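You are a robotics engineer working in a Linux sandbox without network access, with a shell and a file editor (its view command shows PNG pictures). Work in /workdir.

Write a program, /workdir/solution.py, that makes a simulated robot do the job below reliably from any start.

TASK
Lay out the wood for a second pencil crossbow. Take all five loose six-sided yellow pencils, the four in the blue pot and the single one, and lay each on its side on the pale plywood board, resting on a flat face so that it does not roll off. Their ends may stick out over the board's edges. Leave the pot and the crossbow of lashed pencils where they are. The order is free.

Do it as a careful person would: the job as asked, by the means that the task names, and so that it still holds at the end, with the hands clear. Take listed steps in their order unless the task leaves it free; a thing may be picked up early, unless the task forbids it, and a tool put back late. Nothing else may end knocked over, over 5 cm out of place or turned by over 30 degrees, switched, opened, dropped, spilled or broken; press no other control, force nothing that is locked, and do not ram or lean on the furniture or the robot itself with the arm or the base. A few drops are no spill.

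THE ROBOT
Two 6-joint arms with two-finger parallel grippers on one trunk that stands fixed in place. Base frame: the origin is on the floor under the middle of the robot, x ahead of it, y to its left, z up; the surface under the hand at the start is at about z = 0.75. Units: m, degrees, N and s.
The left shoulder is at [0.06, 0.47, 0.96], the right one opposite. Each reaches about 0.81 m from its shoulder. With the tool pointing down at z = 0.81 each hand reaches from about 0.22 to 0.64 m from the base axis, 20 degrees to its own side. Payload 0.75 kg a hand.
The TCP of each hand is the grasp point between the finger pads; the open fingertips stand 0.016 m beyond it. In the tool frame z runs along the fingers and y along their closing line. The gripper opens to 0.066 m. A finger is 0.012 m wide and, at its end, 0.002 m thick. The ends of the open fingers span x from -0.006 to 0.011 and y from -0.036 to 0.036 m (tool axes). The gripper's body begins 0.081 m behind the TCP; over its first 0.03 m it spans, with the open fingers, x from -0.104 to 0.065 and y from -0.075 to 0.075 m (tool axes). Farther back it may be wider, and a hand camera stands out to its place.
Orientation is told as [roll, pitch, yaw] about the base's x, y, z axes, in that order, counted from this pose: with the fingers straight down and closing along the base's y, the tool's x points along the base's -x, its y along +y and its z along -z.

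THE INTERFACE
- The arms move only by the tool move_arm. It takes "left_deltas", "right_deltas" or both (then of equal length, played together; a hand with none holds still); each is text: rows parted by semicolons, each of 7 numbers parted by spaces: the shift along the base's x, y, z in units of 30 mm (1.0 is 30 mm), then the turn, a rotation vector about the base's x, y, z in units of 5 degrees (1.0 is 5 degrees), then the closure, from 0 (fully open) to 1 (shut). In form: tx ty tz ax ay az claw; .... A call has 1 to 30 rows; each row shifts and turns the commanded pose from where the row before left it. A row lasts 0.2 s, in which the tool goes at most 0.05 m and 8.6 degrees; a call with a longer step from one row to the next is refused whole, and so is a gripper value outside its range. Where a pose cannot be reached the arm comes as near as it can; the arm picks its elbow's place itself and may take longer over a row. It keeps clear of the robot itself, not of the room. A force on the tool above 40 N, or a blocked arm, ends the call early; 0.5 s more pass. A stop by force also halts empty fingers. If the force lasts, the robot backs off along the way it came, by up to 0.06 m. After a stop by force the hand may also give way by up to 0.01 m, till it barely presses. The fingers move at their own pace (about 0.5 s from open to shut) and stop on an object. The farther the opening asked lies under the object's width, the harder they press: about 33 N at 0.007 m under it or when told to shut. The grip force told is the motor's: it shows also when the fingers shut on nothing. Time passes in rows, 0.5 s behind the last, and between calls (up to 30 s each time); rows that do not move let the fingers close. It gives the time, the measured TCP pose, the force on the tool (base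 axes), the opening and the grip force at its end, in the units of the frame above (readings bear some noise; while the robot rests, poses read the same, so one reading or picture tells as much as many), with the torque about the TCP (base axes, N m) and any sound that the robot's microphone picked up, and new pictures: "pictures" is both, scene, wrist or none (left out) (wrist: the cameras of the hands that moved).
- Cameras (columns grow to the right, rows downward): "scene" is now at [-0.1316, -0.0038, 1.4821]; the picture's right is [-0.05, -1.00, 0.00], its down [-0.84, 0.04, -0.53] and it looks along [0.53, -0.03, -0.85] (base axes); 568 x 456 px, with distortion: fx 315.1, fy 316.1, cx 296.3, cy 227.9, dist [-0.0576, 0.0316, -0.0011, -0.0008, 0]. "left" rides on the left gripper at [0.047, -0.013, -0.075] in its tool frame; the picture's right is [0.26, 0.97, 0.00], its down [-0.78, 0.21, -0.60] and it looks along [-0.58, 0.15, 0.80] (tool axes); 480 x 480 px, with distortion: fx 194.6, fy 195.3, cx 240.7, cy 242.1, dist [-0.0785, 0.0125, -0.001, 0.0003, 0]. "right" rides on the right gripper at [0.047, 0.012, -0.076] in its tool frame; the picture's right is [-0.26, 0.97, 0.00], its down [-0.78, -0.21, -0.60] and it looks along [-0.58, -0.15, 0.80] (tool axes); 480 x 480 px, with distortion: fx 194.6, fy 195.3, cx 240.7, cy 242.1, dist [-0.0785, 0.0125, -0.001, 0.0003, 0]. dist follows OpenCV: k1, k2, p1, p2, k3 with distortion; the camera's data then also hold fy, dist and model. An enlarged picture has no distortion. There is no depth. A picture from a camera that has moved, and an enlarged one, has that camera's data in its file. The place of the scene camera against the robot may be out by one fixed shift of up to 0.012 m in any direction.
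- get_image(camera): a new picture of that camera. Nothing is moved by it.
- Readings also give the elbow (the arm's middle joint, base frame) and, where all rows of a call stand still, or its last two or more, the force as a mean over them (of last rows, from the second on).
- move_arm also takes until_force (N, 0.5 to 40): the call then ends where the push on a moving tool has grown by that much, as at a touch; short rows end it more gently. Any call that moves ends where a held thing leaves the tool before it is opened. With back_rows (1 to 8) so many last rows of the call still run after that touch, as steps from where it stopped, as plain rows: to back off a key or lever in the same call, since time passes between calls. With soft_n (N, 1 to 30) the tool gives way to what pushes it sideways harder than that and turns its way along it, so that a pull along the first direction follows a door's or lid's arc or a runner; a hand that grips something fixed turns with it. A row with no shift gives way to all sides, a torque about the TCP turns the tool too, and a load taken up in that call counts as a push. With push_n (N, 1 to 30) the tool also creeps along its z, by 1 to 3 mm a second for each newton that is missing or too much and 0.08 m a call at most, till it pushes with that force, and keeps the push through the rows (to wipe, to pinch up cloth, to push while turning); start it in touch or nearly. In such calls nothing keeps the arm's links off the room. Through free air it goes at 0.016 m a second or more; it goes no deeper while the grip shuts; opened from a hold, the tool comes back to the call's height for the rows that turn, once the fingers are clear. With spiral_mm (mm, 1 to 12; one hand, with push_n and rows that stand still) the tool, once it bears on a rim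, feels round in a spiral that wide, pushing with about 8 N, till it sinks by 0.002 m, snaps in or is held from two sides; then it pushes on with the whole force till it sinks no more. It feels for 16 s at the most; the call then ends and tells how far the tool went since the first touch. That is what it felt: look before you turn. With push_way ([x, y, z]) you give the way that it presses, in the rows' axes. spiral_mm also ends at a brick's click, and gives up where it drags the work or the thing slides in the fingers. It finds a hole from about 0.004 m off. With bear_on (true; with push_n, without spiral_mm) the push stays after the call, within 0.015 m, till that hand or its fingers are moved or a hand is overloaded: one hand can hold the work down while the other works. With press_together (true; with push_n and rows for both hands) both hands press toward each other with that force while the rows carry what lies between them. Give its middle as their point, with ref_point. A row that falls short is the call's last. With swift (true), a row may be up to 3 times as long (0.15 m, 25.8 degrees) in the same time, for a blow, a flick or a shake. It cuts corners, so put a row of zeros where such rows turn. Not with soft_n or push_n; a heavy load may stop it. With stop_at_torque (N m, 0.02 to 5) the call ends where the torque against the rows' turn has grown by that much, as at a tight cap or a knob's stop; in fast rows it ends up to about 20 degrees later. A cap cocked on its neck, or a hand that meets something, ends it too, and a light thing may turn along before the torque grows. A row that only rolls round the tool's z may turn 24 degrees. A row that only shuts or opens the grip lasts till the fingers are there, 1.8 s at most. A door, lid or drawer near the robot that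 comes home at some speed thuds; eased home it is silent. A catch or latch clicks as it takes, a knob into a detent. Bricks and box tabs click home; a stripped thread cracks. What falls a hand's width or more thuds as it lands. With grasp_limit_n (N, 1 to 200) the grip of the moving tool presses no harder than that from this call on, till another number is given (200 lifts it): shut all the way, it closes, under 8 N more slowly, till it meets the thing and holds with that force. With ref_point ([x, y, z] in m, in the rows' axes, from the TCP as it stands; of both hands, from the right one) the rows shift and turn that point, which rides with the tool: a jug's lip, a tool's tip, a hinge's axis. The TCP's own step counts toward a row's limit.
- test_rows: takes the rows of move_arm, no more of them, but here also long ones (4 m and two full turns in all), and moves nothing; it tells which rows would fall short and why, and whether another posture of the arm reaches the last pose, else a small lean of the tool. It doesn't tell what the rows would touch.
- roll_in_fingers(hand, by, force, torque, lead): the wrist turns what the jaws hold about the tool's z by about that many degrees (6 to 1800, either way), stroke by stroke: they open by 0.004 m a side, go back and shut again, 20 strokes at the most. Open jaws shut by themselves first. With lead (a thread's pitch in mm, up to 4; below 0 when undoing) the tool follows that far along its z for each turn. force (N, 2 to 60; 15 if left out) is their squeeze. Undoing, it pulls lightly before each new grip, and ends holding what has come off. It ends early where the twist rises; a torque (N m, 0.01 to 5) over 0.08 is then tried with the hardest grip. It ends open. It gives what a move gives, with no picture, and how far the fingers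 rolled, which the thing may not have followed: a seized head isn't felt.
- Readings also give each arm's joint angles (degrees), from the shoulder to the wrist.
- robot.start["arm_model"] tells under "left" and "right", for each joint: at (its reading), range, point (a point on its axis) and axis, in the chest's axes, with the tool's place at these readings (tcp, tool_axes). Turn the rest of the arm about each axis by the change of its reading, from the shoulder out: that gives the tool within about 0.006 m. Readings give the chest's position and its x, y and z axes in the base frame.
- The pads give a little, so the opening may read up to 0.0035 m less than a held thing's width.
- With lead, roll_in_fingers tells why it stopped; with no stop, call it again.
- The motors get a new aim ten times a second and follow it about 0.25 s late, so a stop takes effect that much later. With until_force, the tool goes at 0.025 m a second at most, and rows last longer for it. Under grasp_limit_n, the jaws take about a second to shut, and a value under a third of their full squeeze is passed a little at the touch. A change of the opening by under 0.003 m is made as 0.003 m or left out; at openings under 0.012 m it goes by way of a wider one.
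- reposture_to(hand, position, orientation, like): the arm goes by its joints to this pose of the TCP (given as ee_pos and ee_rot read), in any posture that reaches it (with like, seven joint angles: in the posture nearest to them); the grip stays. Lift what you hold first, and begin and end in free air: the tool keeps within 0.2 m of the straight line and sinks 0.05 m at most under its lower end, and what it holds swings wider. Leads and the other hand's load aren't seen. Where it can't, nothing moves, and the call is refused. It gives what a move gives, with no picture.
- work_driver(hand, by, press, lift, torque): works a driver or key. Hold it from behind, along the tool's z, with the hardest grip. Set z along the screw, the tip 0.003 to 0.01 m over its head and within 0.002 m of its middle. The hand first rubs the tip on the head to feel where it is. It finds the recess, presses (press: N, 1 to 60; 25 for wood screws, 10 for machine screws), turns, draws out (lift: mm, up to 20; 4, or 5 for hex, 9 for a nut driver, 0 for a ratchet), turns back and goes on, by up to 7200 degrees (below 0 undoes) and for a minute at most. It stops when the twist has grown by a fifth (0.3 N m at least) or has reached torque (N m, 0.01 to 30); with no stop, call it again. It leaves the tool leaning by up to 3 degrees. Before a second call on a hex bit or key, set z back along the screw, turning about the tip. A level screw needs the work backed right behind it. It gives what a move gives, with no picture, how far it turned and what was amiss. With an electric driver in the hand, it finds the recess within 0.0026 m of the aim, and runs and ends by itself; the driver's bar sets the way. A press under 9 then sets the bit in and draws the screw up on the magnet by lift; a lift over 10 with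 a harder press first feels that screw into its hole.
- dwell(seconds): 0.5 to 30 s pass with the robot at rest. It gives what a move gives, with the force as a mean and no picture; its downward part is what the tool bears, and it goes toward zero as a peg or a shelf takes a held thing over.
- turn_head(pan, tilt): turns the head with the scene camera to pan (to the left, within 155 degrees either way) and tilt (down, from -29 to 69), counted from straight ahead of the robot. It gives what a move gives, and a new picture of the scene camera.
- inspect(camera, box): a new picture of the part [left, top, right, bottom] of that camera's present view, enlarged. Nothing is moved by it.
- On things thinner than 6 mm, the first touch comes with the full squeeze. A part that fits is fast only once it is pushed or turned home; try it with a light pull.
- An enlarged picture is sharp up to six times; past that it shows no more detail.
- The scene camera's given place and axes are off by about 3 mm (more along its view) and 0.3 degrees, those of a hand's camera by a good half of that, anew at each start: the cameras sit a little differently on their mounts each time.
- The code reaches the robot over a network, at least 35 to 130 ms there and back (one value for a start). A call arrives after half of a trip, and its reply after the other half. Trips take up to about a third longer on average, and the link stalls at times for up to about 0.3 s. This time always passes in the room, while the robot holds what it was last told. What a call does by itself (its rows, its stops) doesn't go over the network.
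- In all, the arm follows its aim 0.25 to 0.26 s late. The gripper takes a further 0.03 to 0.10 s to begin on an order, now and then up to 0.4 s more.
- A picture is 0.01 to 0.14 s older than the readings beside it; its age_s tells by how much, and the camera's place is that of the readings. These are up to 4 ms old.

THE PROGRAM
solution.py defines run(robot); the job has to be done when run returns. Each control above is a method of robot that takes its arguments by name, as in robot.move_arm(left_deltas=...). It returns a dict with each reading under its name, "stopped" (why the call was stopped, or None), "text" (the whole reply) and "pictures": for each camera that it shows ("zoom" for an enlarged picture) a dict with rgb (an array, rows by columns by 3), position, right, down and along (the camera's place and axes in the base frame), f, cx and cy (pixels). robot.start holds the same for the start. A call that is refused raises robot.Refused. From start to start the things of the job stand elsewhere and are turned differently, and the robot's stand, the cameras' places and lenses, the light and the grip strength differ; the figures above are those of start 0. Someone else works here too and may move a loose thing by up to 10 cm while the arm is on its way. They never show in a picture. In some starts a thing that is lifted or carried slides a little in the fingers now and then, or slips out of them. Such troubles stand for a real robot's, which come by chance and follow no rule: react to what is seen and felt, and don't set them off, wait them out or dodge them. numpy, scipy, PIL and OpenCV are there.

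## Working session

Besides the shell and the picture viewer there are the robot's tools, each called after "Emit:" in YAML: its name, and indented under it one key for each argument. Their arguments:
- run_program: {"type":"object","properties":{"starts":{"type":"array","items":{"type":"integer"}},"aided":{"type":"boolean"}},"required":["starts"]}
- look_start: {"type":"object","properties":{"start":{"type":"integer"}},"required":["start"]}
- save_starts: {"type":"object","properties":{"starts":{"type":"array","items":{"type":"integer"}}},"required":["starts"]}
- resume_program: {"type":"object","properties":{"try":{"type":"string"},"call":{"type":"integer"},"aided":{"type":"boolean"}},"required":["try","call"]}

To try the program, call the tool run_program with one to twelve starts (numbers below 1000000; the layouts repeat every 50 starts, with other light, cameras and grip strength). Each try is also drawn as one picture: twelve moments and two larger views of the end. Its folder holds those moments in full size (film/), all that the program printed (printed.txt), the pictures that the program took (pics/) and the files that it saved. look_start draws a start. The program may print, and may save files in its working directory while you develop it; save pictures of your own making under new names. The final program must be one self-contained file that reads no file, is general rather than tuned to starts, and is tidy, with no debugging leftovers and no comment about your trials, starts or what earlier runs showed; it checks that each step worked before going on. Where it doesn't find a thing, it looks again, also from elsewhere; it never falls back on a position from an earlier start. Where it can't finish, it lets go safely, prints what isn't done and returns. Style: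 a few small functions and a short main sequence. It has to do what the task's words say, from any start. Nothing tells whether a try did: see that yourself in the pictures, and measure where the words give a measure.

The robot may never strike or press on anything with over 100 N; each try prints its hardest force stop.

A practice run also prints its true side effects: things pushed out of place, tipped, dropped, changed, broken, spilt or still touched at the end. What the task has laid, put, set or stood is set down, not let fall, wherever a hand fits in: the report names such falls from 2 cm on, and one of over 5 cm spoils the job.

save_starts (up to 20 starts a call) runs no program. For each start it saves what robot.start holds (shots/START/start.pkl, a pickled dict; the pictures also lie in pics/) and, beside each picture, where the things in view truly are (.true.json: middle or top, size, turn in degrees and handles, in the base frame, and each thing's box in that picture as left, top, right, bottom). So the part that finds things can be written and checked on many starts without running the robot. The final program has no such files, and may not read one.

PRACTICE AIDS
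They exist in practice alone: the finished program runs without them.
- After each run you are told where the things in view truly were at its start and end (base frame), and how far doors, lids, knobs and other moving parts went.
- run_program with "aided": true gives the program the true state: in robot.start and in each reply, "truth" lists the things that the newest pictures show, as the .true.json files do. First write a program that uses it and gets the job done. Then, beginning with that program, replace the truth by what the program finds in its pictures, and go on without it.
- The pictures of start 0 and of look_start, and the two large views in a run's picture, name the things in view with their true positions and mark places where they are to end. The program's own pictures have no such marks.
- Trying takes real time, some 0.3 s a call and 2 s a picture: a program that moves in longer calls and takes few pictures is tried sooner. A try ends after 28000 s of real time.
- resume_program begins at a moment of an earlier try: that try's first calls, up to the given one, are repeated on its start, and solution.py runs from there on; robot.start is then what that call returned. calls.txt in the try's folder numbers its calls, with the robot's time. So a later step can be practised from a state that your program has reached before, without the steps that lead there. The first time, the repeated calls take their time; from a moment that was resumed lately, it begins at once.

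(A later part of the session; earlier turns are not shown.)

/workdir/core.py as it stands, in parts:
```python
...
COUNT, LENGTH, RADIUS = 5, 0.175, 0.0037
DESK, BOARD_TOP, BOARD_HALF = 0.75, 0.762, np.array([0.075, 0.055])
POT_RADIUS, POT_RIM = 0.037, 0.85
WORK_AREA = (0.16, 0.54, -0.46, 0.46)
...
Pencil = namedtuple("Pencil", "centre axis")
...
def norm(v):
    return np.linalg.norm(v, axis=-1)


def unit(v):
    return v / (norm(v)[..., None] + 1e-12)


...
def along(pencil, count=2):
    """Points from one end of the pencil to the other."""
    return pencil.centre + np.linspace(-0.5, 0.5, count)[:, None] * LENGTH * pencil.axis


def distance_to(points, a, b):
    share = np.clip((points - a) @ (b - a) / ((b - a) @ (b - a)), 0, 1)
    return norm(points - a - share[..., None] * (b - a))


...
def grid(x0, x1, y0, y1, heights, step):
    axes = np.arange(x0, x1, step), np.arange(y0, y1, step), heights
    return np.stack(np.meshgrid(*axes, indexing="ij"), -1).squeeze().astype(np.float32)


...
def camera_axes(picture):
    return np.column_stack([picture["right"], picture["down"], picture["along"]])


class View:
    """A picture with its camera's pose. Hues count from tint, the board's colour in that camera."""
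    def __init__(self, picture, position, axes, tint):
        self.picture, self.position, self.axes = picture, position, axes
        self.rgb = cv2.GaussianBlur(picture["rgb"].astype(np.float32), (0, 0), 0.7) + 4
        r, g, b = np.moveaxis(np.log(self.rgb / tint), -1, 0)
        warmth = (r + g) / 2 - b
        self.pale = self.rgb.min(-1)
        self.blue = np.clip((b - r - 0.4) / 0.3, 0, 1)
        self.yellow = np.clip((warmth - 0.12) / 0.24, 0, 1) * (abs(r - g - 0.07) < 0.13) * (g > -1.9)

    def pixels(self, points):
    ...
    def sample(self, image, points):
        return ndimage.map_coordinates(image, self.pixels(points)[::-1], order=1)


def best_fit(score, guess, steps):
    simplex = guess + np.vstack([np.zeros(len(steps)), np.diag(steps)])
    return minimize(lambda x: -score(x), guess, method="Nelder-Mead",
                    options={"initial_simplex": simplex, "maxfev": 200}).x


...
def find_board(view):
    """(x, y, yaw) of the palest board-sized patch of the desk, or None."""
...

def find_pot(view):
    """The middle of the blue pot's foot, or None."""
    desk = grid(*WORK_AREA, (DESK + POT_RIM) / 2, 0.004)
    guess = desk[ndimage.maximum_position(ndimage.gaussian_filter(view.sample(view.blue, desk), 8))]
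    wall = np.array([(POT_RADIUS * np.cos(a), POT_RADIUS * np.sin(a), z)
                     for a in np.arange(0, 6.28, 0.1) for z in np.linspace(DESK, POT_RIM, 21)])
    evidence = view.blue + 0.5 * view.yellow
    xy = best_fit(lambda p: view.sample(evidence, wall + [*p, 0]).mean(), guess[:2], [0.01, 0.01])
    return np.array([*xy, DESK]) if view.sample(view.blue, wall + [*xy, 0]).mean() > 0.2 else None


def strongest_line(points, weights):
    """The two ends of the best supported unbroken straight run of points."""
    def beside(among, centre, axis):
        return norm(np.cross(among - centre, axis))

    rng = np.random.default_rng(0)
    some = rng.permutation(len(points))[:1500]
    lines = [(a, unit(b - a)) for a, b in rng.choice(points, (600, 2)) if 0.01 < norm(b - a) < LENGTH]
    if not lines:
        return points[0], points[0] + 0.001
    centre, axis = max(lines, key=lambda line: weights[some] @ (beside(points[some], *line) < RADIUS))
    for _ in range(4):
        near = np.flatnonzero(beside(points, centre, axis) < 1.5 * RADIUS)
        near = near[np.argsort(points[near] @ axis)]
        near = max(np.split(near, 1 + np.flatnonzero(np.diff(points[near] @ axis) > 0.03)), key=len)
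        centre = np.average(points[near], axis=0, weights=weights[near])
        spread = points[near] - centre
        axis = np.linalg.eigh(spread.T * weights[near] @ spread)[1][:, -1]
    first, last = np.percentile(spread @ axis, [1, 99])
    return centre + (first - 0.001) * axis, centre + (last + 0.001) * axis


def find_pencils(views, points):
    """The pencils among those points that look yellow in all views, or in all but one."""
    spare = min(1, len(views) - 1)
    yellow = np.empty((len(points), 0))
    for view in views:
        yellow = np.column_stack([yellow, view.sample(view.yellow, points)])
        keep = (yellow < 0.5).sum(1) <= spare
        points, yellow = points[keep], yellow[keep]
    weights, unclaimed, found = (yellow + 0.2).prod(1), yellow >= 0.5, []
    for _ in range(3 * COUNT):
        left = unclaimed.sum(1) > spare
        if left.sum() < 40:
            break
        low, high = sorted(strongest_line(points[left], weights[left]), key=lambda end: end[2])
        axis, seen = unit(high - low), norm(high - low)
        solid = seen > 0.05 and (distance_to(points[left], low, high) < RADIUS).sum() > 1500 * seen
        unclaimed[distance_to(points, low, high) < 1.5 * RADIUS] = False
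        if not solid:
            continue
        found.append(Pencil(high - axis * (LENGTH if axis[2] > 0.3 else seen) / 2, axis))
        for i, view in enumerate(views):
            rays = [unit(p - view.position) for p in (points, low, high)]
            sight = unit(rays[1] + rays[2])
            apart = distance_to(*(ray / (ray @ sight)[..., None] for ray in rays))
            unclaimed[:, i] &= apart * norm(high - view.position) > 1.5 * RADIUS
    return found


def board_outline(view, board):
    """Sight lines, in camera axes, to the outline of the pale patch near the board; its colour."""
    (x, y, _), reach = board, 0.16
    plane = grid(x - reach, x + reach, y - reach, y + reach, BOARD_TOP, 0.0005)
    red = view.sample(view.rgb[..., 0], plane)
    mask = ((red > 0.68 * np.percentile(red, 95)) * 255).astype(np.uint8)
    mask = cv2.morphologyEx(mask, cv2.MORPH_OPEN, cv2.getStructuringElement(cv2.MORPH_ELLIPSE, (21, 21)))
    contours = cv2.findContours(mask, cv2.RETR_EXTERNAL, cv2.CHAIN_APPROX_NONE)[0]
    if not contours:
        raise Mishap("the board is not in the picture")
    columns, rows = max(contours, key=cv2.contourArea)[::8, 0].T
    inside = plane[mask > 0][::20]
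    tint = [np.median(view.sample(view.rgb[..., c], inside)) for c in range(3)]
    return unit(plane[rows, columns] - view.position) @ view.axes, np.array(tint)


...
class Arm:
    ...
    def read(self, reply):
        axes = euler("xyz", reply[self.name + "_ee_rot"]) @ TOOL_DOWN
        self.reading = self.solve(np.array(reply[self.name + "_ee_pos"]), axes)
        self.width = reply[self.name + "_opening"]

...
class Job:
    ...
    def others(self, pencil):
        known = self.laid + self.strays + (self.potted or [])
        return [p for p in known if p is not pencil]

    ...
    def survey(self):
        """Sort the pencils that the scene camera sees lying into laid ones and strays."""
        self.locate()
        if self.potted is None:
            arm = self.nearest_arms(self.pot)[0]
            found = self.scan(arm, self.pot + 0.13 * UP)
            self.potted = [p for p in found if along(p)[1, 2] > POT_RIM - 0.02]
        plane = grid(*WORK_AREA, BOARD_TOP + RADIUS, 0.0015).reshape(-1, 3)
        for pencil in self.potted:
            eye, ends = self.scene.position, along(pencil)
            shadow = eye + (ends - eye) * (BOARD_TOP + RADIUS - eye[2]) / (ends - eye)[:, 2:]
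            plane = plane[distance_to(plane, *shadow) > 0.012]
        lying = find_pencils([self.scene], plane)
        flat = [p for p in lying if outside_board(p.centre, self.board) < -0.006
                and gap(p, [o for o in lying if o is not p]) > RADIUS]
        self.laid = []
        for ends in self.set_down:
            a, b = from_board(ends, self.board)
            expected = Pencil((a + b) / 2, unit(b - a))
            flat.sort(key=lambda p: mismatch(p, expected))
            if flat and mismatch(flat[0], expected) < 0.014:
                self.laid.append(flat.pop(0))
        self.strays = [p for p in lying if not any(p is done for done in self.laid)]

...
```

```bash
cd /workdir && cat dbg.py; ls runs; nproc
```

```text
# ======== debug wrapper
import pickle, time, traceback
np.set_printoptions(suppress=True, precision=4, linewidth=200)
_S = dict(truth={}, time=0, views=[], t0=time.time())
def _p(*a): print(f"[{_S['time']:.0f}s #{_S.get('n',0)}]", *a)
def _mm(v): return (np.array(v) * 1000).round(1)
class _Spy:
    def __init__(s, r): s.r = r; s.start = r.start; s.Refused = r.Refused; s.note(r.start)
    def note(s, x):
        _S['time'] = x.get('time', _S['time'])
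        if x.get('truth') and x.get('pictures'):
            names = {t['name'] for t in x['truth']}
            for n in names: _S['truth'][n] = [t for t in x['truth'] if t['name'] == n]
        if x.get('stopped'): _p('STOPPED', x['stopped'])
        for l in x.get('text', '').split('\n'):
            if 'reach' in l or 'sound' in l or 'hear' in l or 'short' in l: _p('TEXT', l[:200])
    def __getattr__(s, n):
        def f(**k):
            x = getattr(s.r, n)(**k); _S['n'] = _S.get('n', 0) + 1; s.note(x); _S['last'] = x; return x
        return f
def _err(p):
    T = _S['truth'].get('yellow pencil')
    if not T: return ''
    t = min(T, key=lambda t: norm(p.centre - t['centre'])); return f"err {_mm(p.centre - t['centre'])} tilt {t['tilt']}"
def _wrap(cls, name, after):
    f = getattr(cls, name)
    def g(self, *a, **k):
        t = time.process_time(); r = f(self, *a, **k); _S['cpu'] = round(time.process_time() - t, 1); after(self, r, *a); return r
    setattr(cls, name, g)
def _keep(self, v, *a): _S['views'].append(dict(n=_S['n'], cam=getattr(self, 'name', 'scene'), picture=v.picture, position=v.position, axes=v.axes, tint=self.tint, truth=dict(_S['truth'])))
_wrap(Arm, 'look', _keep); _wrap(Head, 'look', _keep)
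_wrap(Job, 'calibrate', lambda s, r: _p('calib', *[f"\n   {a.name} {a.error[:6].round(2)} {_mm(a.error[6:9])} {a.error[9:].round(2)}" for a in s.arms], _mm(s.head.error[:3]), s.head.error[3:].round(2), 'cpu', _S['cpu']))
def _survey(s, r):
    T = _S['truth']; e = ''
    if T: e = f"board err {_mm(s.board[:2] - T['plywood board'][0]['centre'][:2])} {(s.board[2] - T['plywood board'][0]['yaw'] + 90) % 180 - 90:.1f} pot err {_mm(s.pot[:2] - T['pencil pot'][0]['centre'][:2])}"
    _p('survey', s.board.round(3), s.pot[:2].round(3), e, 'potted', len(s.potted or []), 'strays', [p.centre.round(3) for p in s.strays], 'laid', [(*_mm(to_board(p.centre, s.board)[:2]).round().tolist(), round((np.degrees(np.arctan2(p.axis[1], p.axis[0])) - s.board[2] + 45) % 180 - 45)) for p in s.laid])
_wrap(Job, 'survey', _survey)
_wrap(Job, 'scan', lambda s, r, *a: _p('scan cpu', _S['cpu'], *[f"\n   {p.centre.round(3)} lean {np.degrees(np.arccos(p.axis[2])):.1f} {_err(p)}" for p in r]))
_wrap(Job, 'choose', lambda s, r, *a: _p('choose', r[0].name, r[1].centre.round(3), 'q', r[2].grip.round(), 'held', _mm(r[2].held.centre), r[2].held.axis.round(2), 'cost', round(r[2].cost, 2), 'row', s.row_turn, 'cpu', _S['cpu']))
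def _at(tag):
    return lambda s, r, g, *a: _p('  ', tag, 'off', _mm(s.pose(s.joints)[0] - s.pose(g)[0]), 'dq', (s.joints - g).round(2), 'F', _S['last'].get(s.name + '_ft_force'), 'w', s.width, *(['q', g.round()] if tag == 'settle' else []))
_wrap(Arm, 'glide', _at('glide')); _wrap(Arm, 'settle', _at('settle'))
_run = run
def run(robot):
    try: _run(_Spy(robot))
    except Exception: traceback.print_exc()
    pickle.dump(_S['views'], open('views.pkl', 'wb'))
    print('real', round(time.time() - _S['t0']), '\n' * 2100)
002_start2
003_start10
004_start1
004_start10
004_start3
005_start2
2
```

```bash
cd /workdir && grep -v '^$' runs/005_start2/printed.txt | sed -E 's/ dq \[[^]]*\]//' | cut -c1-190 | head -120; cat > an10.py <<'E'
import pickle, numpy as np, cv2
from core import *
V=pickle.load(open('runs/005_start2/views.pkl','rb'))
S=[v for v in V if v['cam']=='scene']
ims=[]
for v in S[2:]:
    w=View(v['picture'],v['position'],v['axes'],v['tint'])
    pot=np.array(v['truth']['pencil pot'][0]['centre'])
    u,vv=w.pixels(pot)
    u,vv=int(u),int(vv)
    print(v['n'],v['picture']['rgb'].shape,u,vv,find_pot(w)-pot, v['tint'])
    sl=np.s_[vv-90:vv+90,u-90:u+90]
    ims.append(np.vstack([v['picture']['rgb'][sl],np.dstack([w.yellow[sl]*255,w.yellow[sl]*255,w.blue[sl]*255]).astype(np.uint8)]))
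cv2.imwrite('/tmp/a.png',np.hstack(ims)[...,::-1])
E
python3 an10.py
```

```text
[126s #42] calib 
   left [-0.45 -0.37  0.18  1.74  0.04 -0.58] [-1.8 -1.3 -0.5] [-0.23  0.    0.02] 
   right [ 0.27 -0.69  0.66 -1.12 -0.11 -2.66] [-1.4  3.1  2.8] [ 0.18  0.38 -0.03] [-5.3 -1.6 -4.6] [-0.21  0.02  0.11] cpu 1.6
[148s #51] scan cpu 0.7 
   [ 0.326 -0.226  0.836] lean 12.8 err [-1.6  1.2 -4.2] tilt 12 
   [ 0.349 -0.191  0.84 ] lean 8.7 err [ 2.1  0.6 -0.1] tilt 12 
   [ 0.311 -0.176  0.836] lean 13.6 err [-0.3 -2.7 -4.1] tilt 12 
   [ 0.298 -0.209  0.834] lean 17.8 err [ 4.9 -0.9 -6. ] tilt 12
[148s #51] survey [ 0.309  0.021 54.601] [ 0.321 -0.197] board err [-0.6 -0.9] 0.6 pot err [0.9 2.8] potted 4 strays [array([0.331, 0.245, 0.766])] laid []
[180s #62] scan cpu 0.5 
   [0.34  0.249 0.754] lean 89.9 err [ 0.3 -0.8 -0.1] tilt 90
[180s #62] choose left [0.34  0.249 0.754] q [ 33.  31. 108.  10.  54.  26.] held [ 1.1  0.  12.7] [-0.97  0.   -0.26] cost 1.95 row 0 cpu 0.6
[190s #65]    glide off [1.6 0.1 1.1] F [7.9, -3.0, 11.8] w 0.0244
[192s #68]    settle off [1.3 0.2 1.2] F [0.6, 3.2, 10.7] w 0.0244 q [ 33.  31. 108.  10.  54.  26.]
[195s #70]    glide off [-1.1 -0.3 -4. ] F [-2.5, 2.0, -9.7] w 0.0062
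[201s #72]    glide off [0.8 0.7 0.1] F [3.6, -4.1, 5.2] w 0.0062
[201s #72]    settle off [0.8 0.7 0.1] F [3.6, -4.1, 5.2] w 0.0062 q [56. 35. 94. 20. 47. 98.]
[202s #73]    glide off [-0.3  0.8 -0.4] F [2.4, -2.7, 4.2] w 0.0062
[202s #73]    settle off [-0.3  0.8 -0.4] F [2.4, -2.7, 4.2] w 0.0062 q [56. 37. 94. 20. 46. 97.]
[206s #75]    glide off [-0.   0.8 -2.3] F [-3.5, 2.5, -9.3] w 0.0144
[216s #79] survey [ 0.309  0.021 54.601] [ 0.321 -0.197] board err [-0.5 -0.9] 0.6 pot err [1.  2.9] potted 4 strays [] laid [(-0.0, 40.0, 0)]
[216s #79] choose right [ 0.298 -0.209  0.834] q [ 18.  21. 154. 119.  78. -13.] held [-51.1   0.   23.7] [ 0.97  0.   -0.26] cost 2.81 row 0 cpu 0.3
[227s #83]    glide off [ 1.8 -0.4 -0.7] F [-5.8, -3.8, 7.8] w 0.0236
[228s #85]    settle off [ 0.6  0.2 -0.7] F [6.8, 3.4, -8.4] w 0.0236 q [ 18.  21. 154. 119.  78. -13.]
[232s #87]    glide off [-2.1 -0.5 -2.2] F [0.8, -1.2, -11.2] w 0.006
[248s #91]    glide off [ 0.6 -1.9 -0.3] F [-5.1, -13.5, 4.0] w 0.006
[249s #92]    settle off [-0.1  0.4 -0.9] F [-5.9, -14.8, 2.9] w 0.006 q [68. 34. 96. -6. 36. 17.]
[250s #93]    glide off [0.8 0.7 0.4] F [-4.6, -14.1, 6.9] w 0.006
[250s #93]    settle off [0.8 0.7 0.4] F [-4.6, -14.1, 6.9] w 0.006 q [67. 36. 95. -6. 35. 17.]
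[254s #95]    glide off [-0.3  0.1 -1.6] F [6.9, 14.8, -6.6] w 0.014
[284s #106] scan cpu 0.6 
   [ 0.309 -0.177  0.838] lean 14.7 err [-1.6 -3.6 -1.6] tilt 12 
   [ 0.348 -0.194  0.838] lean 9.4 err [-0.9 -0.6 -2.5] tilt 10 
   [ 0.31  -0.187  0.837] lean 32.9 err [-2.1 -3.3  7. ] tilt 32
[284s #106] survey [ 0.31   0.021 54.596] [ 0.325 -0.199] board err [-0.3 -0.8] 0.6 pot err [4.9 0.9] potted 3 strays [] laid [(-0.0, 40.0, 0), (-4.0, 20.0, 1)]
[284s #106] choose right [ 0.348 -0.194  0.838] q [ 13.  29. 119.  82.  80.  41.] held [-51.1   0.   23.7] [ 0.97  0.   -0.26] cost 1.62 row 0 cpu 3.0
[302s #110]    glide off [ 0.9 -0.6 -0.8] F [3.5, 0.3, 4.7] w 0.0242
[302s #110]    settle off [ 0.9 -0.6 -0.8] F [3.5, 0.3, 4.7] w 0.0242 q [ 13.  29. 119.  82.  80.  41.]
[306s #112]    glide off [ 0.5 -0.1 -1.3] F [-1.9, 1.4, -8.1] w 0.0062
[318s #115]    glide off [1.2 0.2 0.7] F [-4.8, -10.2, 4.4] w 0.0062
[318s #115]    settle off [1.2 0.2 0.7] F [-4.8, -10.2, 4.4] w 0.0062 q [65. 34. 97. -5. 35. 14.]
[320s #116]    glide off [ 1.  -0.7  0.7] F [-0.7, -1.7, 7.8] w 0.0062
[320s #116]    settle off [ 1.  -0.7  0.7] F [-0.7, -1.7, 7.8] w 0.0062 q [65. 35. 97. -5. 34. 14.]
[323s #118]    glide off [-1.4 -1.2 -3.1] F [3.3, 6.4, -6.7] w 0.0142
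[351s #129] scan cpu 0.5 
   [ 0.31  -0.176  0.838] lean 14.3 err [-1.4 -2.9 -1.9] tilt 13 
   [ 0.309 -0.184  0.834] lean 30.7 err [-3.   0.7  3.7] tilt 32
[351s #129] survey [ 0.31   0.021 54.815] [ 0.327 -0.199] board err [-0.8 -1.3] 0.8 pot err [5.5 1.1] potted 2 strays [] laid [(-0.0, 40.0, 0), (-4.0, 20.0, 1), (-1.0, -2.0, 0)]
[351s #129] choose right [ 0.31  -0.176  0.838] q [27. 34. 95. 51. 93. 50.] held [-51.1   0.   23.7] [ 0.97  0.   -0.26] cost 4.16 row 0 cpu 1.5
[365s #133]    glide off [1.1 0.1 0.2] F [14.6, 5.3, -5.3] w 0.0242
[365s #133]    settle off [1.1 0.1 0.2] F [14.6, 5.3, -5.3] w 0.0242 q [27. 34. 95. 51. 93. 50.]
[369s #135]    glide off [ 0.2  0.6 -0.8] F [-0.5, -0.3, -8.0] w 0.0058
[380s #138]    glide off [ 0.5 -0.5  0.1] F [-7.2, -11.9, 3.4] w 0.0058
[380s #138]    settle off [ 0.5 -0.5  0.1] F [-7.2, -11.9, 3.4] w 0.0058 q [63. 33. 98. -4. 34. 11.]
[382s #139]    glide off [-0.2 -1.4  0.6] F [-3.3, -6.9, 8.5] w 0.0058
[382s #140]    settle off [0.8 0.3 0.8] F [-1.1, -1.8, 7.3] w 0.0058 q [63. 34. 98. -4. 32. 11.]
[386s #142]    glide off [-0.6  1.9 -1.6] F [7.4, 13.7, -6.9] w 0.0138
[418s #154] scan cpu 0.5 
   [ 0.309 -0.193  0.827] lean 33.8 err [ 1.8 -2.8 -3.3] tilt 32
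[418s #154] survey [ 0.311  0.02  55.147] [ 0.344 -0.21 ] board err [-0.1 -0.9] 0.1 pot err [ 23.  -10.1] potted 1 strays [] laid [(-0.0, 40.0, 0), (-4.0, 20.0, 1), (-2.0, -2.0, -1), (-0.0, 
[418s #154] choose right [ 0.309 -0.193  0.827] q [ 30.  15. 120.  51.  61.  43.] held [-51.1  -0.   23.7] [ 0.97  0.   -0.26] cost 1.53 row 0 cpu 0.1
[431s #158]    glide off [ 0.5 -0.5  0.5] F [2.7, 1.3, 4.8] w 0.0238
[431s #158]    settle off [ 0.5 -0.5  0.5] F [2.7, 1.3, 4.8] w 0.0238 q [ 30.  15. 120.  51.  61.  43.]
[434s #160]    glide off [ 0.6 -1.8 -0.8] F [1.6, 0.7, -9.2] w 0.0058
[444s #163]    glide off [-1.3 -0.8  0.1] F [-7.5, -11.5, 4.6] w 0.0058
[444s #163]    settle off [-1.3 -0.8  0.1] F [-7.5, -11.5, 4.6] w 0.0058 q [60. 33. 98. -2. 34.  6.]
[445s #164]    glide off [ 0.1 -0.3  1. ] F [-6.9, -11.0, 6.2] w 0.0058
[445s #164]    settle off [ 0.1 -0.3  1. ] F [-6.9, -11.0, 6.2] w 0.0058 q [60. 34. 98. -2. 32.  7.]
[449s #166]    glide off [-0.2  0.3  0.1] F [8.4, 13.4, -7.3] w 0.0138
[476s #177] scan cpu 0.4
[476s #177] survey [ 0.311  0.02  55.314] [ 0.333 -0.204] board err [-1.  -1.2] 0.3 pot err [12.2 -4.2] potted 0 strays [] laid [(-0.0, 40.0, 0), (-4.0, 20.0, 1), (-1.0, -2.0, -1), (0.0, -20
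5 of 5 pencils lie on the board
real 376 
43 (453, 568, 3) 399 211 [ 0.00091075  0.00277294 -0.05      ] [214.01012 217.79509 191.92635]
79 (453, 568, 3) 399 211 [ 0.00096363  0.00288063 -0.05      ] [214.01012 217.79509 191.92635]
99 (453, 568, 3) 399 211 [ 0.00490961  0.00087125 -0.05      ] [214.01012 217.79509 191.92635]
122 (453, 568, 3) 399 211 [ 0.00553474  0.00108144 -0.05      ] [214.01012 217.79509 191.92635]
146 (453, 568, 3) 399 211 [ 0.02297628 -0.01007411 -0.05      ] [214.01012 217.79509 191.92635]
170 (453, 568, 3) 399 211 [ 0.01220379 -0.00420572 -0.05      ] [214.01012 217.79509 191.92635]
```

View /tmp/a.png

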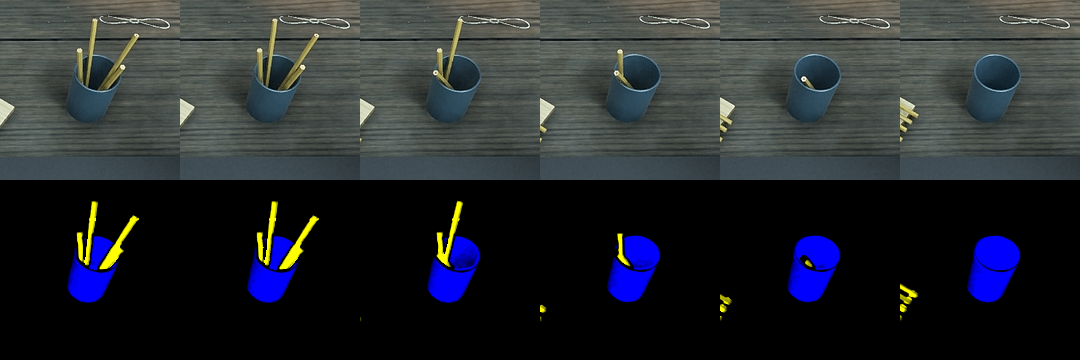

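```bash
cd /workdir && python3 - <<'E'
s=open('core.py').read()
a=s.index('def find_pot(view):'); b=s.index('def strongest_line')
s=s[:a]+'''def find_pot(view):
    """The middle of the blue pot's foot, or None."""
    def silhouette(u, v):
        m = cv2.moments(cv2.convexHull(np.column_stack([u, v]).astype(np.float32)))
        return np.array([m["m10"], m["m01"]]) / max(m["m00"], 1), m["m00"]

    desk = grid(*WORK_AREA, (DESK + POT_RIM) / 2, 0.004)
    guess = desk[ndimage.maximum_position(ndimage.gaussian_filter(view.sample(view.blue, desk), 8))]
    blue = ndimage.binary_opening(view.blue > 0.5)
    patches, _ = ndimage.label(ndimage.binary_dilation(blue, iterations=3))
    patch = ndimage.map_coordinates(patches, view.pixels(guess[None])[::-1], order=0)[0]
    if not patch:
        return None
    middle, area = silhouette(*np.nonzero(blue & (patches == patch))[::-1])
    rims = np.array([(POT_RADIUS * np.cos(a), POT_RADIUS * np.sin(a), z)
                     for a in np.arange(0, 6.28, 0.1) for z in (DESK, POT_RIM)])
    xy = best_fit(lambda p: -norm(silhouette(*view.pixels(rims + [*p, 0]))[0] - middle), guess[:2], [0.01, 0.01])
    return np.array([*xy, DESK]) if 0.7 < area / silhouette(*view.pixels(rims + [*xy, 0]))[1] < 1.4 else None


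'''+s[b:]
open('core.py','w').write(s)
E
python3 an10.py; cat t1.py; python3 t1.py
```

```text
43 (453, 568, 3) 399 211 [-0.00249281 -0.00125307 -0.05      ] [214.01012 217.79509 191.92635]
79 (453, 568, 3) 399 211 [-0.00270316 -0.00135946 -0.05      ] [214.01012 217.79509 191.92635]
99 (453, 568, 3) 399 211 [-0.00152507 -0.0033413  -0.05      ] [214.01012 217.79509 191.92635]
122 (453, 568, 3) 399 211 [ 0.00135429 -0.00310171 -0.05      ] [214.01012 217.79509 191.92635]
146 (453, 568, 3) 399 211 [ 0.00285113 -0.00242536 -0.05      ] [214.01012 217.79509 191.92635]
170 (453, 568, 3) 399 211 [ 0.0026223  -0.00219536 -0.05      ] [214.01012 217.79509 191.92635]
from core import *
import pickle,json,time
for s in range(20):
    d=pickle.load(open(f'shots/{s}/start.pkl','rb')); T={t['name']:t for t in json.load(open(f'shots/{s}/pics/000_scene.true.json'))['things']}
    p=d['pictures']['scene']; v=View(p,p['position'],camera_axes(p),np.array([190,195,165])); t=time.time()
    b=find_board(v); pot=find_pot(v)
    print(s,((b[:2]-T['plywood board']['centre'][:2])*1000).round(),round((b[2]-T['plywood board']['yaw']+90)%180-90,1),None if pot is None else ((pot-T['pencil pot']['centre'])[:2]*1000).round(),round(time.time()-t,1))
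0 [ 3. -2.] 0.3 [-3. -2.] 0.1
1 [14.  7.] -0.1 None 0.1
2 [9. 3.] 0.4 [4. 3.] 0.1
3 [-2. -6.] 0.5 [-9. -7.] 0.1
4 [-4. -1.] 0.3 [-9. -1.] 0.1
5 [8. 5.] -0.0 None 0.1
6 [-1.  1.] -0.3 None 0.1
7 [5. 5.] -0.2 None 0.1
8 [3. 4.] 0.3 None 0.1
9 [ 1. -1.] 0.5 None 0.1
10 [ 1. -4.] 0.3 None 0.1
11 [10. -1.] 0.5 None 0.1
12 [ 9. -1.] -0.3 None 0.1
13 [-2. -4.] -0.4 [-8. -7.] 0.1
14 [0. 1.] 0.6 [-6.  0.] 0.1
15 [ 4. -2.] -0.1 None 0.1
16 [2. 3.] -0.0 None 0.1
17 [5. 3.] 0.7 None 0.1
18 [11.  2.] -0.4 [ 4. -0.] 0.1
19 [8. 7.] -0.3 None 0.1
```

```bash
cd /workdir && cat > an11.py <<'E'
from core import *
import pickle,json,time
ims=[]
for s in range(20):
    d=pickle.load(open(f'shots/{s}/start.pkl','rb')); T={t['name']:t for t in json.load(open(f'shots/{s}/pics/000_scene.true.json'))['things']}
    p=d['pictures']['scene']; w=View(p,p['position'],camera_axes(p),np.array([190,195,165]))
    b=find_board(w); tint=board_outline(w,b)[1]
    w2=View(p,p['position'],camera_axes(p),tint)
    u,vv=w.pixels(np.array(T['pencil pot']['centre'])); u,vv=int(u),int(vv)
    sl=np.s_[vv-55:vv+55,u-55:u+55]
    print(s,tint.round())
    ims.append(np.vstack([p['rgb'][sl]]+[np.dstack([x.yellow[sl]*255,x.yellow[sl]*255,x.blue[sl]*255]).astype(np.uint8) for x in (w,w2)]))
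cv2.imwrite('/tmp/a.png',np.vstack([np.hstack(ims[:10]),np.hstack(ims[10:])])[...,::-1])
E
python3 an11.py
```

```text
0 [190. 200. 175.]
1 [198. 192. 157.]
2 [202. 206. 179.]
3 [168. 175. 148.]
4 [176. 177. 151.]
5 [171. 169. 139.]
6 [170. 175. 143.]
7 [183. 177. 139.]
8 [185. 182. 150.]
9 [170. 175. 149.]
10 [200. 201. 173.]
11 [170. 176. 146.]
12 [198. 199. 166.]
13 [178. 181. 154.]
14 [182. 192. 166.]
15 [202. 207. 175.]
16 [184. 189. 162.]
17 [198. 208. 181.]
18 [173. 177. 147.]
19 [205. 210. 182.]
```

View /tmp/a.png

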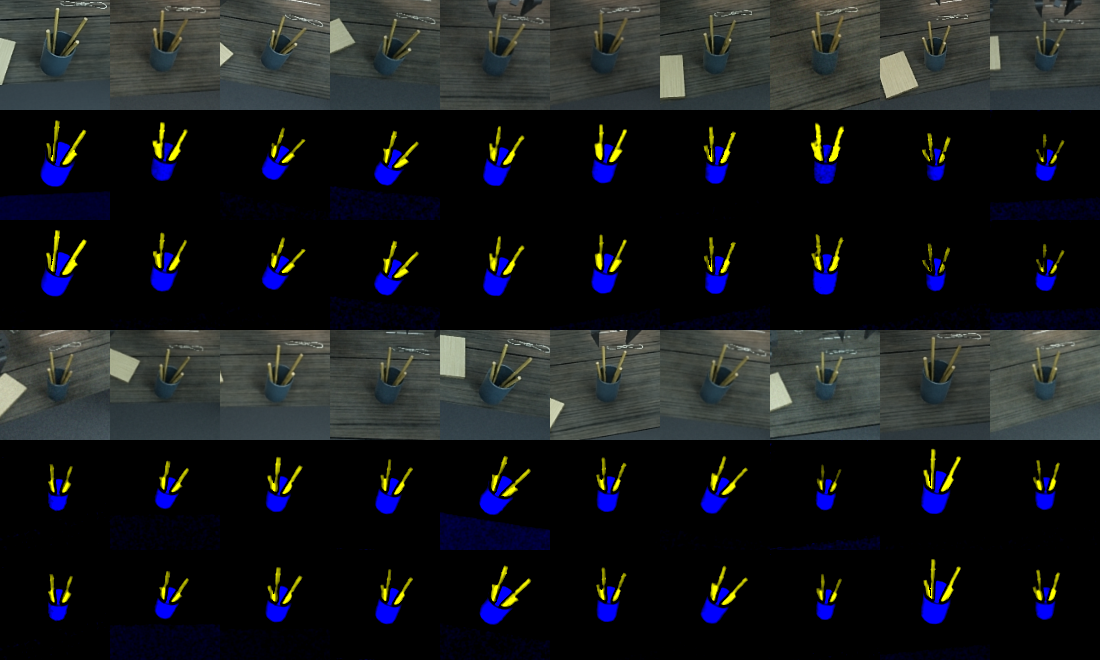

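```bash
cd /workdir && python3 - <<'E'
s=open('core.py').read()
a=s.index('def find_pot(view):'); b=s.index('def strongest_line')
s=s[:a]+'''def find_pot(view):
    """The middle of the blue pot's foot, or None."""
    desk = grid(*WORK_AREA, (DESK + POT_RIM) / 2, 0.002)
    x, y, z = desk[ndimage.maximum_position(ndimage.gaussian_filter(view.sample(view.blue, desk), 16))]
    outline = desk[distance_to(desk, *view.cast(np.array([[x, y, DESK], [x, y, POT_RIM]]), z)) < POT_RADIUS]
    evidence = view.blue + 0.3 * view.yellow
    dx, dy = best_fit(lambda d: view.sample(evidence, outline + [*d, 0]).mean(), np.zeros(2), [0.01, 0.01])
    return np.array([x + dx, y + dy, DESK]) if view.sample(view.blue, outline + [dx, dy, 0]).mean() > 0.25 else None


'''+s[b:]
s=s.replace('''        return ndimage.map_coordinates(image, self.pixels(points)[::-1], order=1)
''','''        return ndimage.map_coordinates(image, self.pixels(points)[::-1], order=1)

    def cast(self, points, height):
        """Where the sight lines through the points meet a level plane."""
        rays = points - self.position
        return self.position + rays * (height - self.position[2]) / rays[..., 2:]
''')
s=s.replace('''            eye, ends = self.scene.position, along(pencil)
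            shadow = eye + (ends - eye) * (BOARD_TOP + RADIUS - eye[2]) / (ends - eye)[:, 2:]
            plane = plane[distance_to(plane, *shadow) > 0.012]
''','''            plane = plane[distance_to(plane, *self.scene.cast(along(pencil), BOARD_TOP + RADIUS)) > 0.012]
''')
open('core.py','w').write(s)
E
python3 an10.py | cut -c1-80; python3 t1.py
```

```text
43 (453, 568, 3) 399 211 [ 0.004571   -0.00305975 -0.05      ] [214.01012 217.79
79 (453, 568, 3) 399 211 [ 0.00476366 -0.003125   -0.05      ] [214.01012 217.79
99 (453, 568, 3) 399 211 [ 0.00444387 -0.00386273 -0.05      ] [214.01012 217.79
122 (453, 568, 3) 399 211 [ 0.00396294 -0.00415637 -0.05      ] [214.01012 217.7
146 (453, 568, 3) 399 211 [ 0.00590133 -0.00313436 -0.05      ] [214.01012 217.7
170 (453, 568, 3) 399 211 [ 0.00565537 -0.0031947  -0.05      ] [214.01012 217.7
0 [ 3. -2.] 0.3 [ 4. -6.] 0.1
1 [14.  7.] -0.1 [18.  1.] 0.1
2 [9. 3.] 0.4 [12. -1.] 0.1
3 [-2. -6.] 0.5 [ -1. -13.] 0.1
4 [-4. -1.] 0.3 [-1. -4.] 0.1
5 [8. 5.] -0.0 [9. 1.] 0.1
6 [-1.  1.] -0.3 [ 2. -4.] 0.1
7 [5. 5.] -0.2 [ 9. -0.] 0.1
8 [3. 4.] 0.3 [6. 3.] 0.1
9 [ 1. -1.] 0.5 [ 4. -4.] 0.1
10 [ 1. -4.] 0.3 [  3. -10.] 0.1
11 [10. -1.] 0.5 [11. -6.] 0.1
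12 [ 9. -1.] -0.3 [ 8. -7.] 0.1
13 [-2. -4.] -0.4 [  1. -11.] 0.1
14 [0. 1.] 0.6 [ 2. -3.] 0.1
15 [ 4. -2.] -0.1 [ 8. -7.] 0.1
16 [2. 3.] -0.0 [ 4. -1.] 0.1
17 [5. 3.] 0.7 [ 8. -1.] 0.1
18 [11.  2.] -0.4 [13. -3.] 0.1
19 [8. 7.] -0.3 [10. -2.] 0.1
```

```bash
cd /workdir && cat > an12.py <<'E'
import pickle, numpy as np, cv2
from core import *
V=pickle.load(open('runs/005_start2/views.pkl','rb'))
print([ (v['n'],v['cam']) for v in V])
S=[v for v in V if v['n']>=170]
ims=[]
for v in S:
    w=View(v['picture'],v['position'],v['axes'],v['tint'])
    t=v['truth']['pencil pot'][0]; print(t)
    pot=np.array(t['centre'])
    u,vv=w.pixels(pot)
    u,vv=int(u),int(vv); R=60; K=3
    im=cv2.resize(v['picture']['rgb'][vv-R:vv+R,u-R:u+R],None,fx=K,fy=K,interpolation=cv2.INTER_CUBIC)
    rims = np.array([(pot[0]+0.038 * np.cos(a), pot[1]+0.038 * np.sin(a), z) for a in np.arange(0, 6.28, 0.3) for z in (DESK, POT_RIM)])
    for a,b in zip(*w.pixels(rims)): cv2.circle(im,(int((a-u+R+.5)*K),int((b-vv+R+.5)*K)),1,(255,0,0),-1)
    ims.append(im)
cv2.imwrite('/tmp/a.png',np.hstack(ims[:3])[...,::-1])
E
python3 an12.py
```

```text
[(7, 'scene'), (10, 'left'), (13, 'left'), (15, 'left'), (18, 'left'), (20, 'left'), (27, 'right'), (30, 'right'), (32, 'right'), (35, 'right'), (38, 'right'), (42, 'scene'), (43, 'scene'), (46, 'right'), (48, 'right'), (51, 'right'), (57, 'left'), (59, 'left'), (62, 'left'), (64, 'left'), (79, 'scene'), (82, 'right'), (99, 'scene'), (102, 'right'), (104, 'right'), (106, 'right'), (109, 'right'), (122, 'scene'), (125, 'right'), (127, 'right'), (129, 'right'), (132, 'right'), (146, 'scene'), (149, 'right'), (151, 'right'), (154, 'right'), (157, 'right'), (170, 'scene'), (173, 'right'), (175, 'right'), (177, 'right')]
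{'name': 'pencil pot', 'centre': [0.321, -0.2, 0.8], 'size': [0.076, 0.074, 0.1], 'yaw': -90.0, 'tilt': 0, 'foot_top_z': [0.75, 0.85]}
{'name': 'pencil pot', 'centre': [0.321, -0.2, 0.8], 'size': [0.076, 0.074, 0.1], 'yaw': -90.0, 'tilt': 0, 'foot_top_z': [0.75, 0.85]}
{'name': 'pencil pot', 'centre': [0.321, -0.2, 0.8], 'size': [0.076, 0.074, 0.1], 'yaw': -90.0, 'tilt': 0, 'foot_top_z': [0.75, 0.85]}
{'name': 'pencil pot', 'centre': [0.321, -0.2, 0.8], 'size': [0.076, 0.074, 0.1], 'yaw': -90.0, 'tilt': 0, 'foot_top_z': [0.75, 0.85]}
```

View /tmp/a.png

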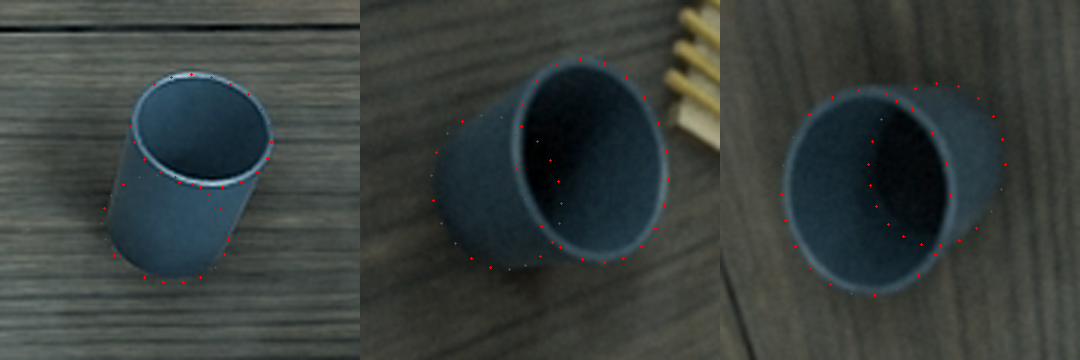

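```bash
cd /workdir && for e in "view.blue" "ndimage.grey_closing(view.blue, 9)" ; do sed -i -E "s/^    evidence = (view.blue|ndimage.grey_closing).*/    evidence = $e/" core.py; python3 an10.py | cut -c1-70; python3 t1.py | head -8; done
```

```text
43 (453, 568, 3) 399 211 [ 0.00415655 -0.00289458 -0.05      ] [214.01
79 (453, 568, 3) 399 211 [ 0.00462687 -0.00307872 -0.05      ] [214.01
99 (453, 568, 3) 399 211 [ 0.0034296  -0.00449787 -0.05      ] [214.01
122 (453, 568, 3) 399 211 [ 0.00392017 -0.00441073 -0.05      ] [214.0
146 (453, 568, 3) 399 211 [ 0.00589432 -0.00320943 -0.05      ] [214.0
170 (453, 568, 3) 399 211 [ 0.00565537 -0.0031947  -0.05      ] [214.0
0 [ 3. -2.] 0.3 [ 4. -5.] 0.1
1 [14.  7.] -0.1 [17.  1.] 0.1
2 [9. 3.] 0.4 [12. -1.] 0.1
3 [-2. -6.] 0.5 [ -2. -13.] 0.1
4 [-4. -1.] 0.3 [-2. -4.] 0.1
5 [8. 5.] -0.0 [8. 1.] 0.1
6 [-1.  1.] -0.3 [ 2. -4.] 0.1
7 [5. 5.] -0.2 [ 7. -1.] 0.1
43 (453, 568, 3) 399 211 [ 0.00411314 -0.00288944 -0.05      ] [214.01
79 (453, 568, 3) 399 211 [ 0.00433759 -0.00306069 -0.05      ] [214.01
99 (453, 568, 3) 399 211 [ 0.00341055 -0.00405631 -0.05      ] [214.01
122 (453, 568, 3) 399 211 [ 0.00396249 -0.00397881 -0.05      ] [214.0
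146 (453, 568, 3) 399 211 [ 0.00592826 -0.0032555  -0.05      ] [214.0
170 (453, 568, 3) 399 211 [ 0.00562566 -0.00318862 -0.05      ] [214.0
0 [ 3. -2.] 0.3 [ 4. -5.] 0.1
1 [14.  7.] -0.1 [16.  0.] 0.1
2 [9. 3.] 0.4 [12. -1.] 0.1
3 [-2. -6.] 0.5 [ -2. -11.] 0.1
4 [-4. -1.] 0.3 [-2. -3.] 0.1
5 [8. 5.] -0.0 [8. 1.] 0.1
6 [-1.  1.] -0.3 [ 2. -4.] 0.1
7 [5. 5.] -0.2 [ 7. -1.] 0.1
```

```bash
cd /workdir && python3 - <<'E'
s=open('core.py').read()
s=s.replace('''    evidence = ndimage.grey_closing(view.blue, 9)
    dx, dy = best_fit(lambda d: view.sample(evidence,''','''    dx, dy = best_fit(lambda d: view.sample(view.blue,''')
s=s.replace("[[x, y, DESK], [x, y, POT_RIM]]","[[x, y, DESK + 0.012], [x, y, POT_RIM]]")
open('core.py','w').write(s)
E
python3 an10.py | cut -c1-70
cat > an13.py <<'E'
import pickle, sys, numpy as np, cv2
from core import *
V=pickle.load(open(sys.argv[1]+'/views.pkl','rb'))
ns=[int(a) for a in sys.argv[2:]]
S=[[v for v in V if v['n']==n][0] for n in ns]
W=[View(v['picture'],v['position'],v['axes'],v['tint']) for v in S]
pot=find_pot(W[-1])
x,y,_=pot; reach=.11
space = grid(x - reach, x + reach, y - reach, y + reach, np.arange(DESK - 0.004, DESK + 0.19, 0.002), 0.002)
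space = space[(norm(space[..., :2] - pot[:2]) > POT_RADIUS) | (space[..., 2] > POT_RIM - 0.01)]
P=find_pencils(W,space)
for p in P: print(p.centre.round(4), np.degrees(np.arccos(p.axis[2])).round(1), along(p).round(3).tolist())
print([t for t in S[0]['truth'].get('yellow pencil',[])])
ims=[]
for w in W:
    u,vv=w.pixels(pot+[0,0,.12]); u,vv=int(u),int(vv); R=70; K=2
    def crop(a): return cv2.resize(np.pad(a,((R,R),(R,R),(0,0)))[vv:vv+2*R,u:u+2*R],None,fx=K,fy=K,interpolation=cv2.INTER_CUBIC)
    a=crop(w.picture['rgb']); b=crop(np.dstack([w.yellow*255]*3).astype(np.uint8))
    for p in P:
        for c,d in zip(*w.pixels(along(p,18))): cv2.circle(b,(int((c-u+R+.5)*K),int((d-vv+R+.5)*K)),1,(255,0,0),-1)
    ims.append(np.vstack([a,b]))
cv2.imwrite('/tmp/a.png',np.hstack(ims)[...,::-1])
E
python3 an13.py runs/005_start2 46 48 51 43
```

```text
43 (453, 568, 3) 399 211 [-0.00110215 -0.00057608 -0.05      ] [214.01
79 (453, 568, 3) 399 211 [-0.0010975  -0.00064149 -0.05      ] [214.01
99 (453, 568, 3) 399 211 [-0.00053249 -0.00322137 -0.05      ] [214.01
122 (453, 568, 3) 399 211 [ 0.00156896 -0.00291504 -0.05      ] [214.0
146 (453, 568, 3) 399 211 [ 0.00185746 -0.00155566 -0.05      ] [214.0
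170 (453, 568, 3) 399 211 [ 0.00147923 -0.00158495 -0.05      ] [214.0
[ 0.3493 -0.1912  0.84  ] 8.4 [[0.337, -0.195, 0.753], [0.361, -0.187, 0.927]]
[ 0.3265 -0.2259  0.8366] 12.8 [[0.32, -0.208, 0.751], [0.333, -0.244, 0.922]]
[ 0.3105 -0.1754  0.837 ] 13.6 [[0.317, -0.195, 0.752], [0.304, -0.156, 0.922]]
[ 0.2981 -0.209   0.8335] 17.8 [[0.325, -0.206, 0.75], [0.271, -0.212, 0.917]]
[{'name': 'yellow pencil', 'centre': [0.328, -0.227, 0.84], 'size': [0.008, 0.007, 0.175], 'yaw': -90.0, 'tilt': 12, 'foot_top_z': [0.754, 0.927]}, {'name': 'yellow pencil', 'centre': [0.347, -0.192, 0.84], 'size': [0.008, 0.007, 0.175], 'yaw': -90.0, 'tilt': 12, 'foot_top_z': [0.754, 0.927]}, {'name': 'yellow pencil', 'centre': [0.311, -0.173, 0.84], 'size': [0.008, 0.007, 0.175], 'yaw': -90.0, 'tilt': 12, 'foot_top_z': [0.754, 0.927]}, {'name': 'yellow pencil', 'centre': [0.293, -0.208, 0.84], 'size': [0.008, 0.007, 0.175], 'yaw': -90.0, 'tilt': 12, 'foot_top_z': [0.754, 0.927]}, {'name': 'yellow pencil', 'centre': [0.34, 0.25, 0.754], 'size': [0.008, 0.007, 0.175], 'yaw': -90.0, 'tilt': 90, 'foot_top_z': [0.75, 0.757]}]
```

View /tmp/a.png

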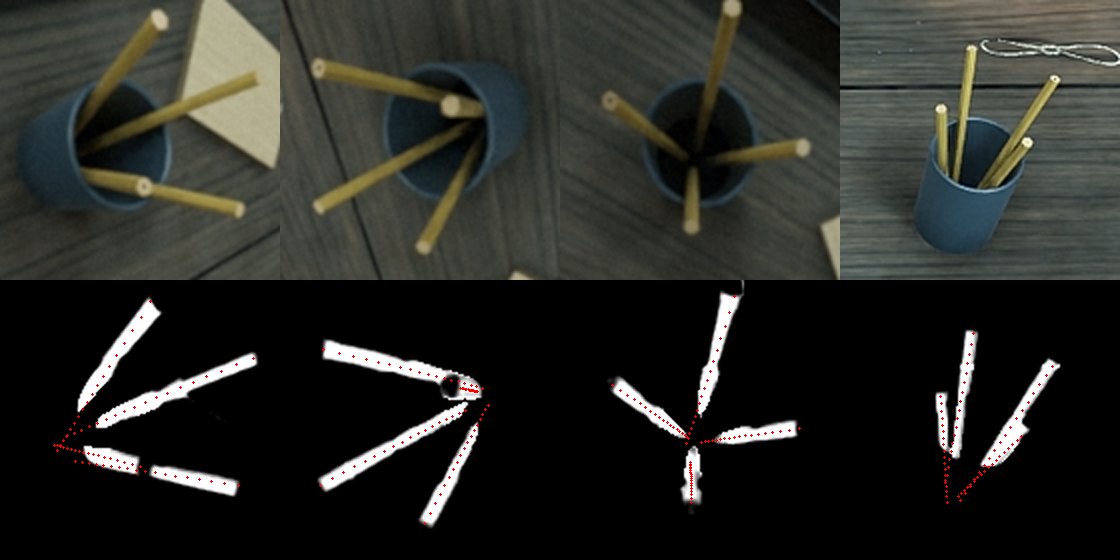

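```bash
cd /workdir && python3 - <<'E'
s=open('core.py').read()
s=s.replace('''        self.pale = self.rgb.min(-1)
''','''        self.pale, self.warm = self.rgb.min(-1), self.rgb / tint @ [0.5, 0.5, -1]
''')
s=s.replace('''def board_outline(view, board):''','''def refine(pencil, views):
    """Fit a pencil to the middle of its streak, wherever a view shows that apart from others."""
    shares, offsets = np.linspace(-0.5, 0.5, 25), np.linspace(-0.008, 0.008, 33)
    for _ in range(4):
        slopes, misses = [0.1 * np.eye(6)], [np.zeros(6)]
        for view in views:
            across = unit(np.cross(pencil.axis, pencil.centre - view.position))
            cuts = along(pencil, len(shares))[:, None] + offsets[:, None] * across
            warm = view.sample(view.warm, cuts)
            peak = np.maximum(warm - np.maximum(warm.max(1, keepdims=True) / 2, 0.03), 0)
            clear = (peak.max(1) > 0) & (peak[:, [0, -1]].max(1) == 0) & (view.sample(view.yellow, cuts).max(1) > 0.5)
            slopes.append(np.kron(np.column_stack([np.ones(clear.sum()), shares[clear]]), across))
            misses.append(peak[clear] @ offsets / peak[clear].sum(1))
        slopes, misses = np.vstack(slopes), np.concatenate(misses)
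        step = least_squares(lambda x: slopes @ x - misses, np.zeros(6), loss="soft_l1", f_scale=0.0005).x
        pencil = Pencil(pencil.centre + step[:3], unit(pencil.axis + step[3:] / LENGTH))
    if pencil.axis[2] > 0.3:
        sunk = DESK + 0.004 - along(pencil)[0, 2]
        return Pencil(pencil.centre + pencil.axis * np.clip(sunk / pencil.axis[2], -0.01, 0.015), pencil.axis)
    return pencil


def board_outline(view, board):''')
s=s.replace('''            unclaimed[:, i] &= apart * norm(high - view.position) > 1.5 * RADIUS
    return found''','''            unclaimed[:, i] &= apart * norm(high - view.position) > 1.5 * RADIUS
    return [refine(pencil, views) for pencil in found] if spare else found''')
open('core.py','w').write(s)
E
cat > an14.py <<'E'
import pickle, sys, numpy as np, time
from core import *
np.set_printoptions(suppress=True,linewidth=200)
V=pickle.load(open(sys.argv[1]+'/views.pkl','rb'))
for grp in sys.argv[2:]:
    ns=[int(a) for a in grp.split(',')]
    S=[[v for v in V if v['n']==n][0] for n in ns]
    W=[View(v['picture'],v['position'],v['axes'],v['tint']) for v in S]
    pot=find_pot(W[-1])
    x,y,_=pot; reach=.11
    space = grid(x - reach, x + reach, y - reach, y + reach, np.arange(DESK - 0.004, DESK + 0.19, 0.002), 0.002)
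    space = space[(norm(space[..., :2] - pot[:2]) > POT_RADIUS) | (space[..., 2] > POT_RIM - 0.01)]
    t0=time.time();P=find_pencils(W,space); print(grp, round(time.time()-t0,1))
    for p in P:
        t=min(S[0]['truth']['yellow pencil'],key=lambda t:norm(p.centre-t['centre']))
        print('  ',((p.centre-t['centre'])*1000).round(1), np.degrees(np.arccos(p.axis[2])).round(1), t['tilt'])
E
python3 an14.py runs/005_start2 46,48,51,43 102,104,106,99 125,127,129,122 149,151,154,146
```

```text
46,48,51,43 0.4
   [-2.1 -0.5 -0.8] 13.3 12
   [-1.2  1.2 -0.9] 13.5 12
   [-0.9 -2.  -1. ] 13.6 12
   [ 0.5 -0.5 -1.3] 14.4 12
102,104,106,99 0.3
   [-0.2 -4.3 -0.8] 31.1 32
   [-1.9 -1.1 -0.9] 10.3 10
   [ 0.1 -0.6 -0.7] 12.9 12
   [ 1.9 -5.4 -1. ] 33.6 32
125,127,129,122 0.2
   [-0.  -3.6 -1.5] 31.6 32
   [-1.  -1.4 -0.9] 13.4 13
149,151,154,146 0.2
   [ 1.5 -5.  -3.9] 34.5 32
```

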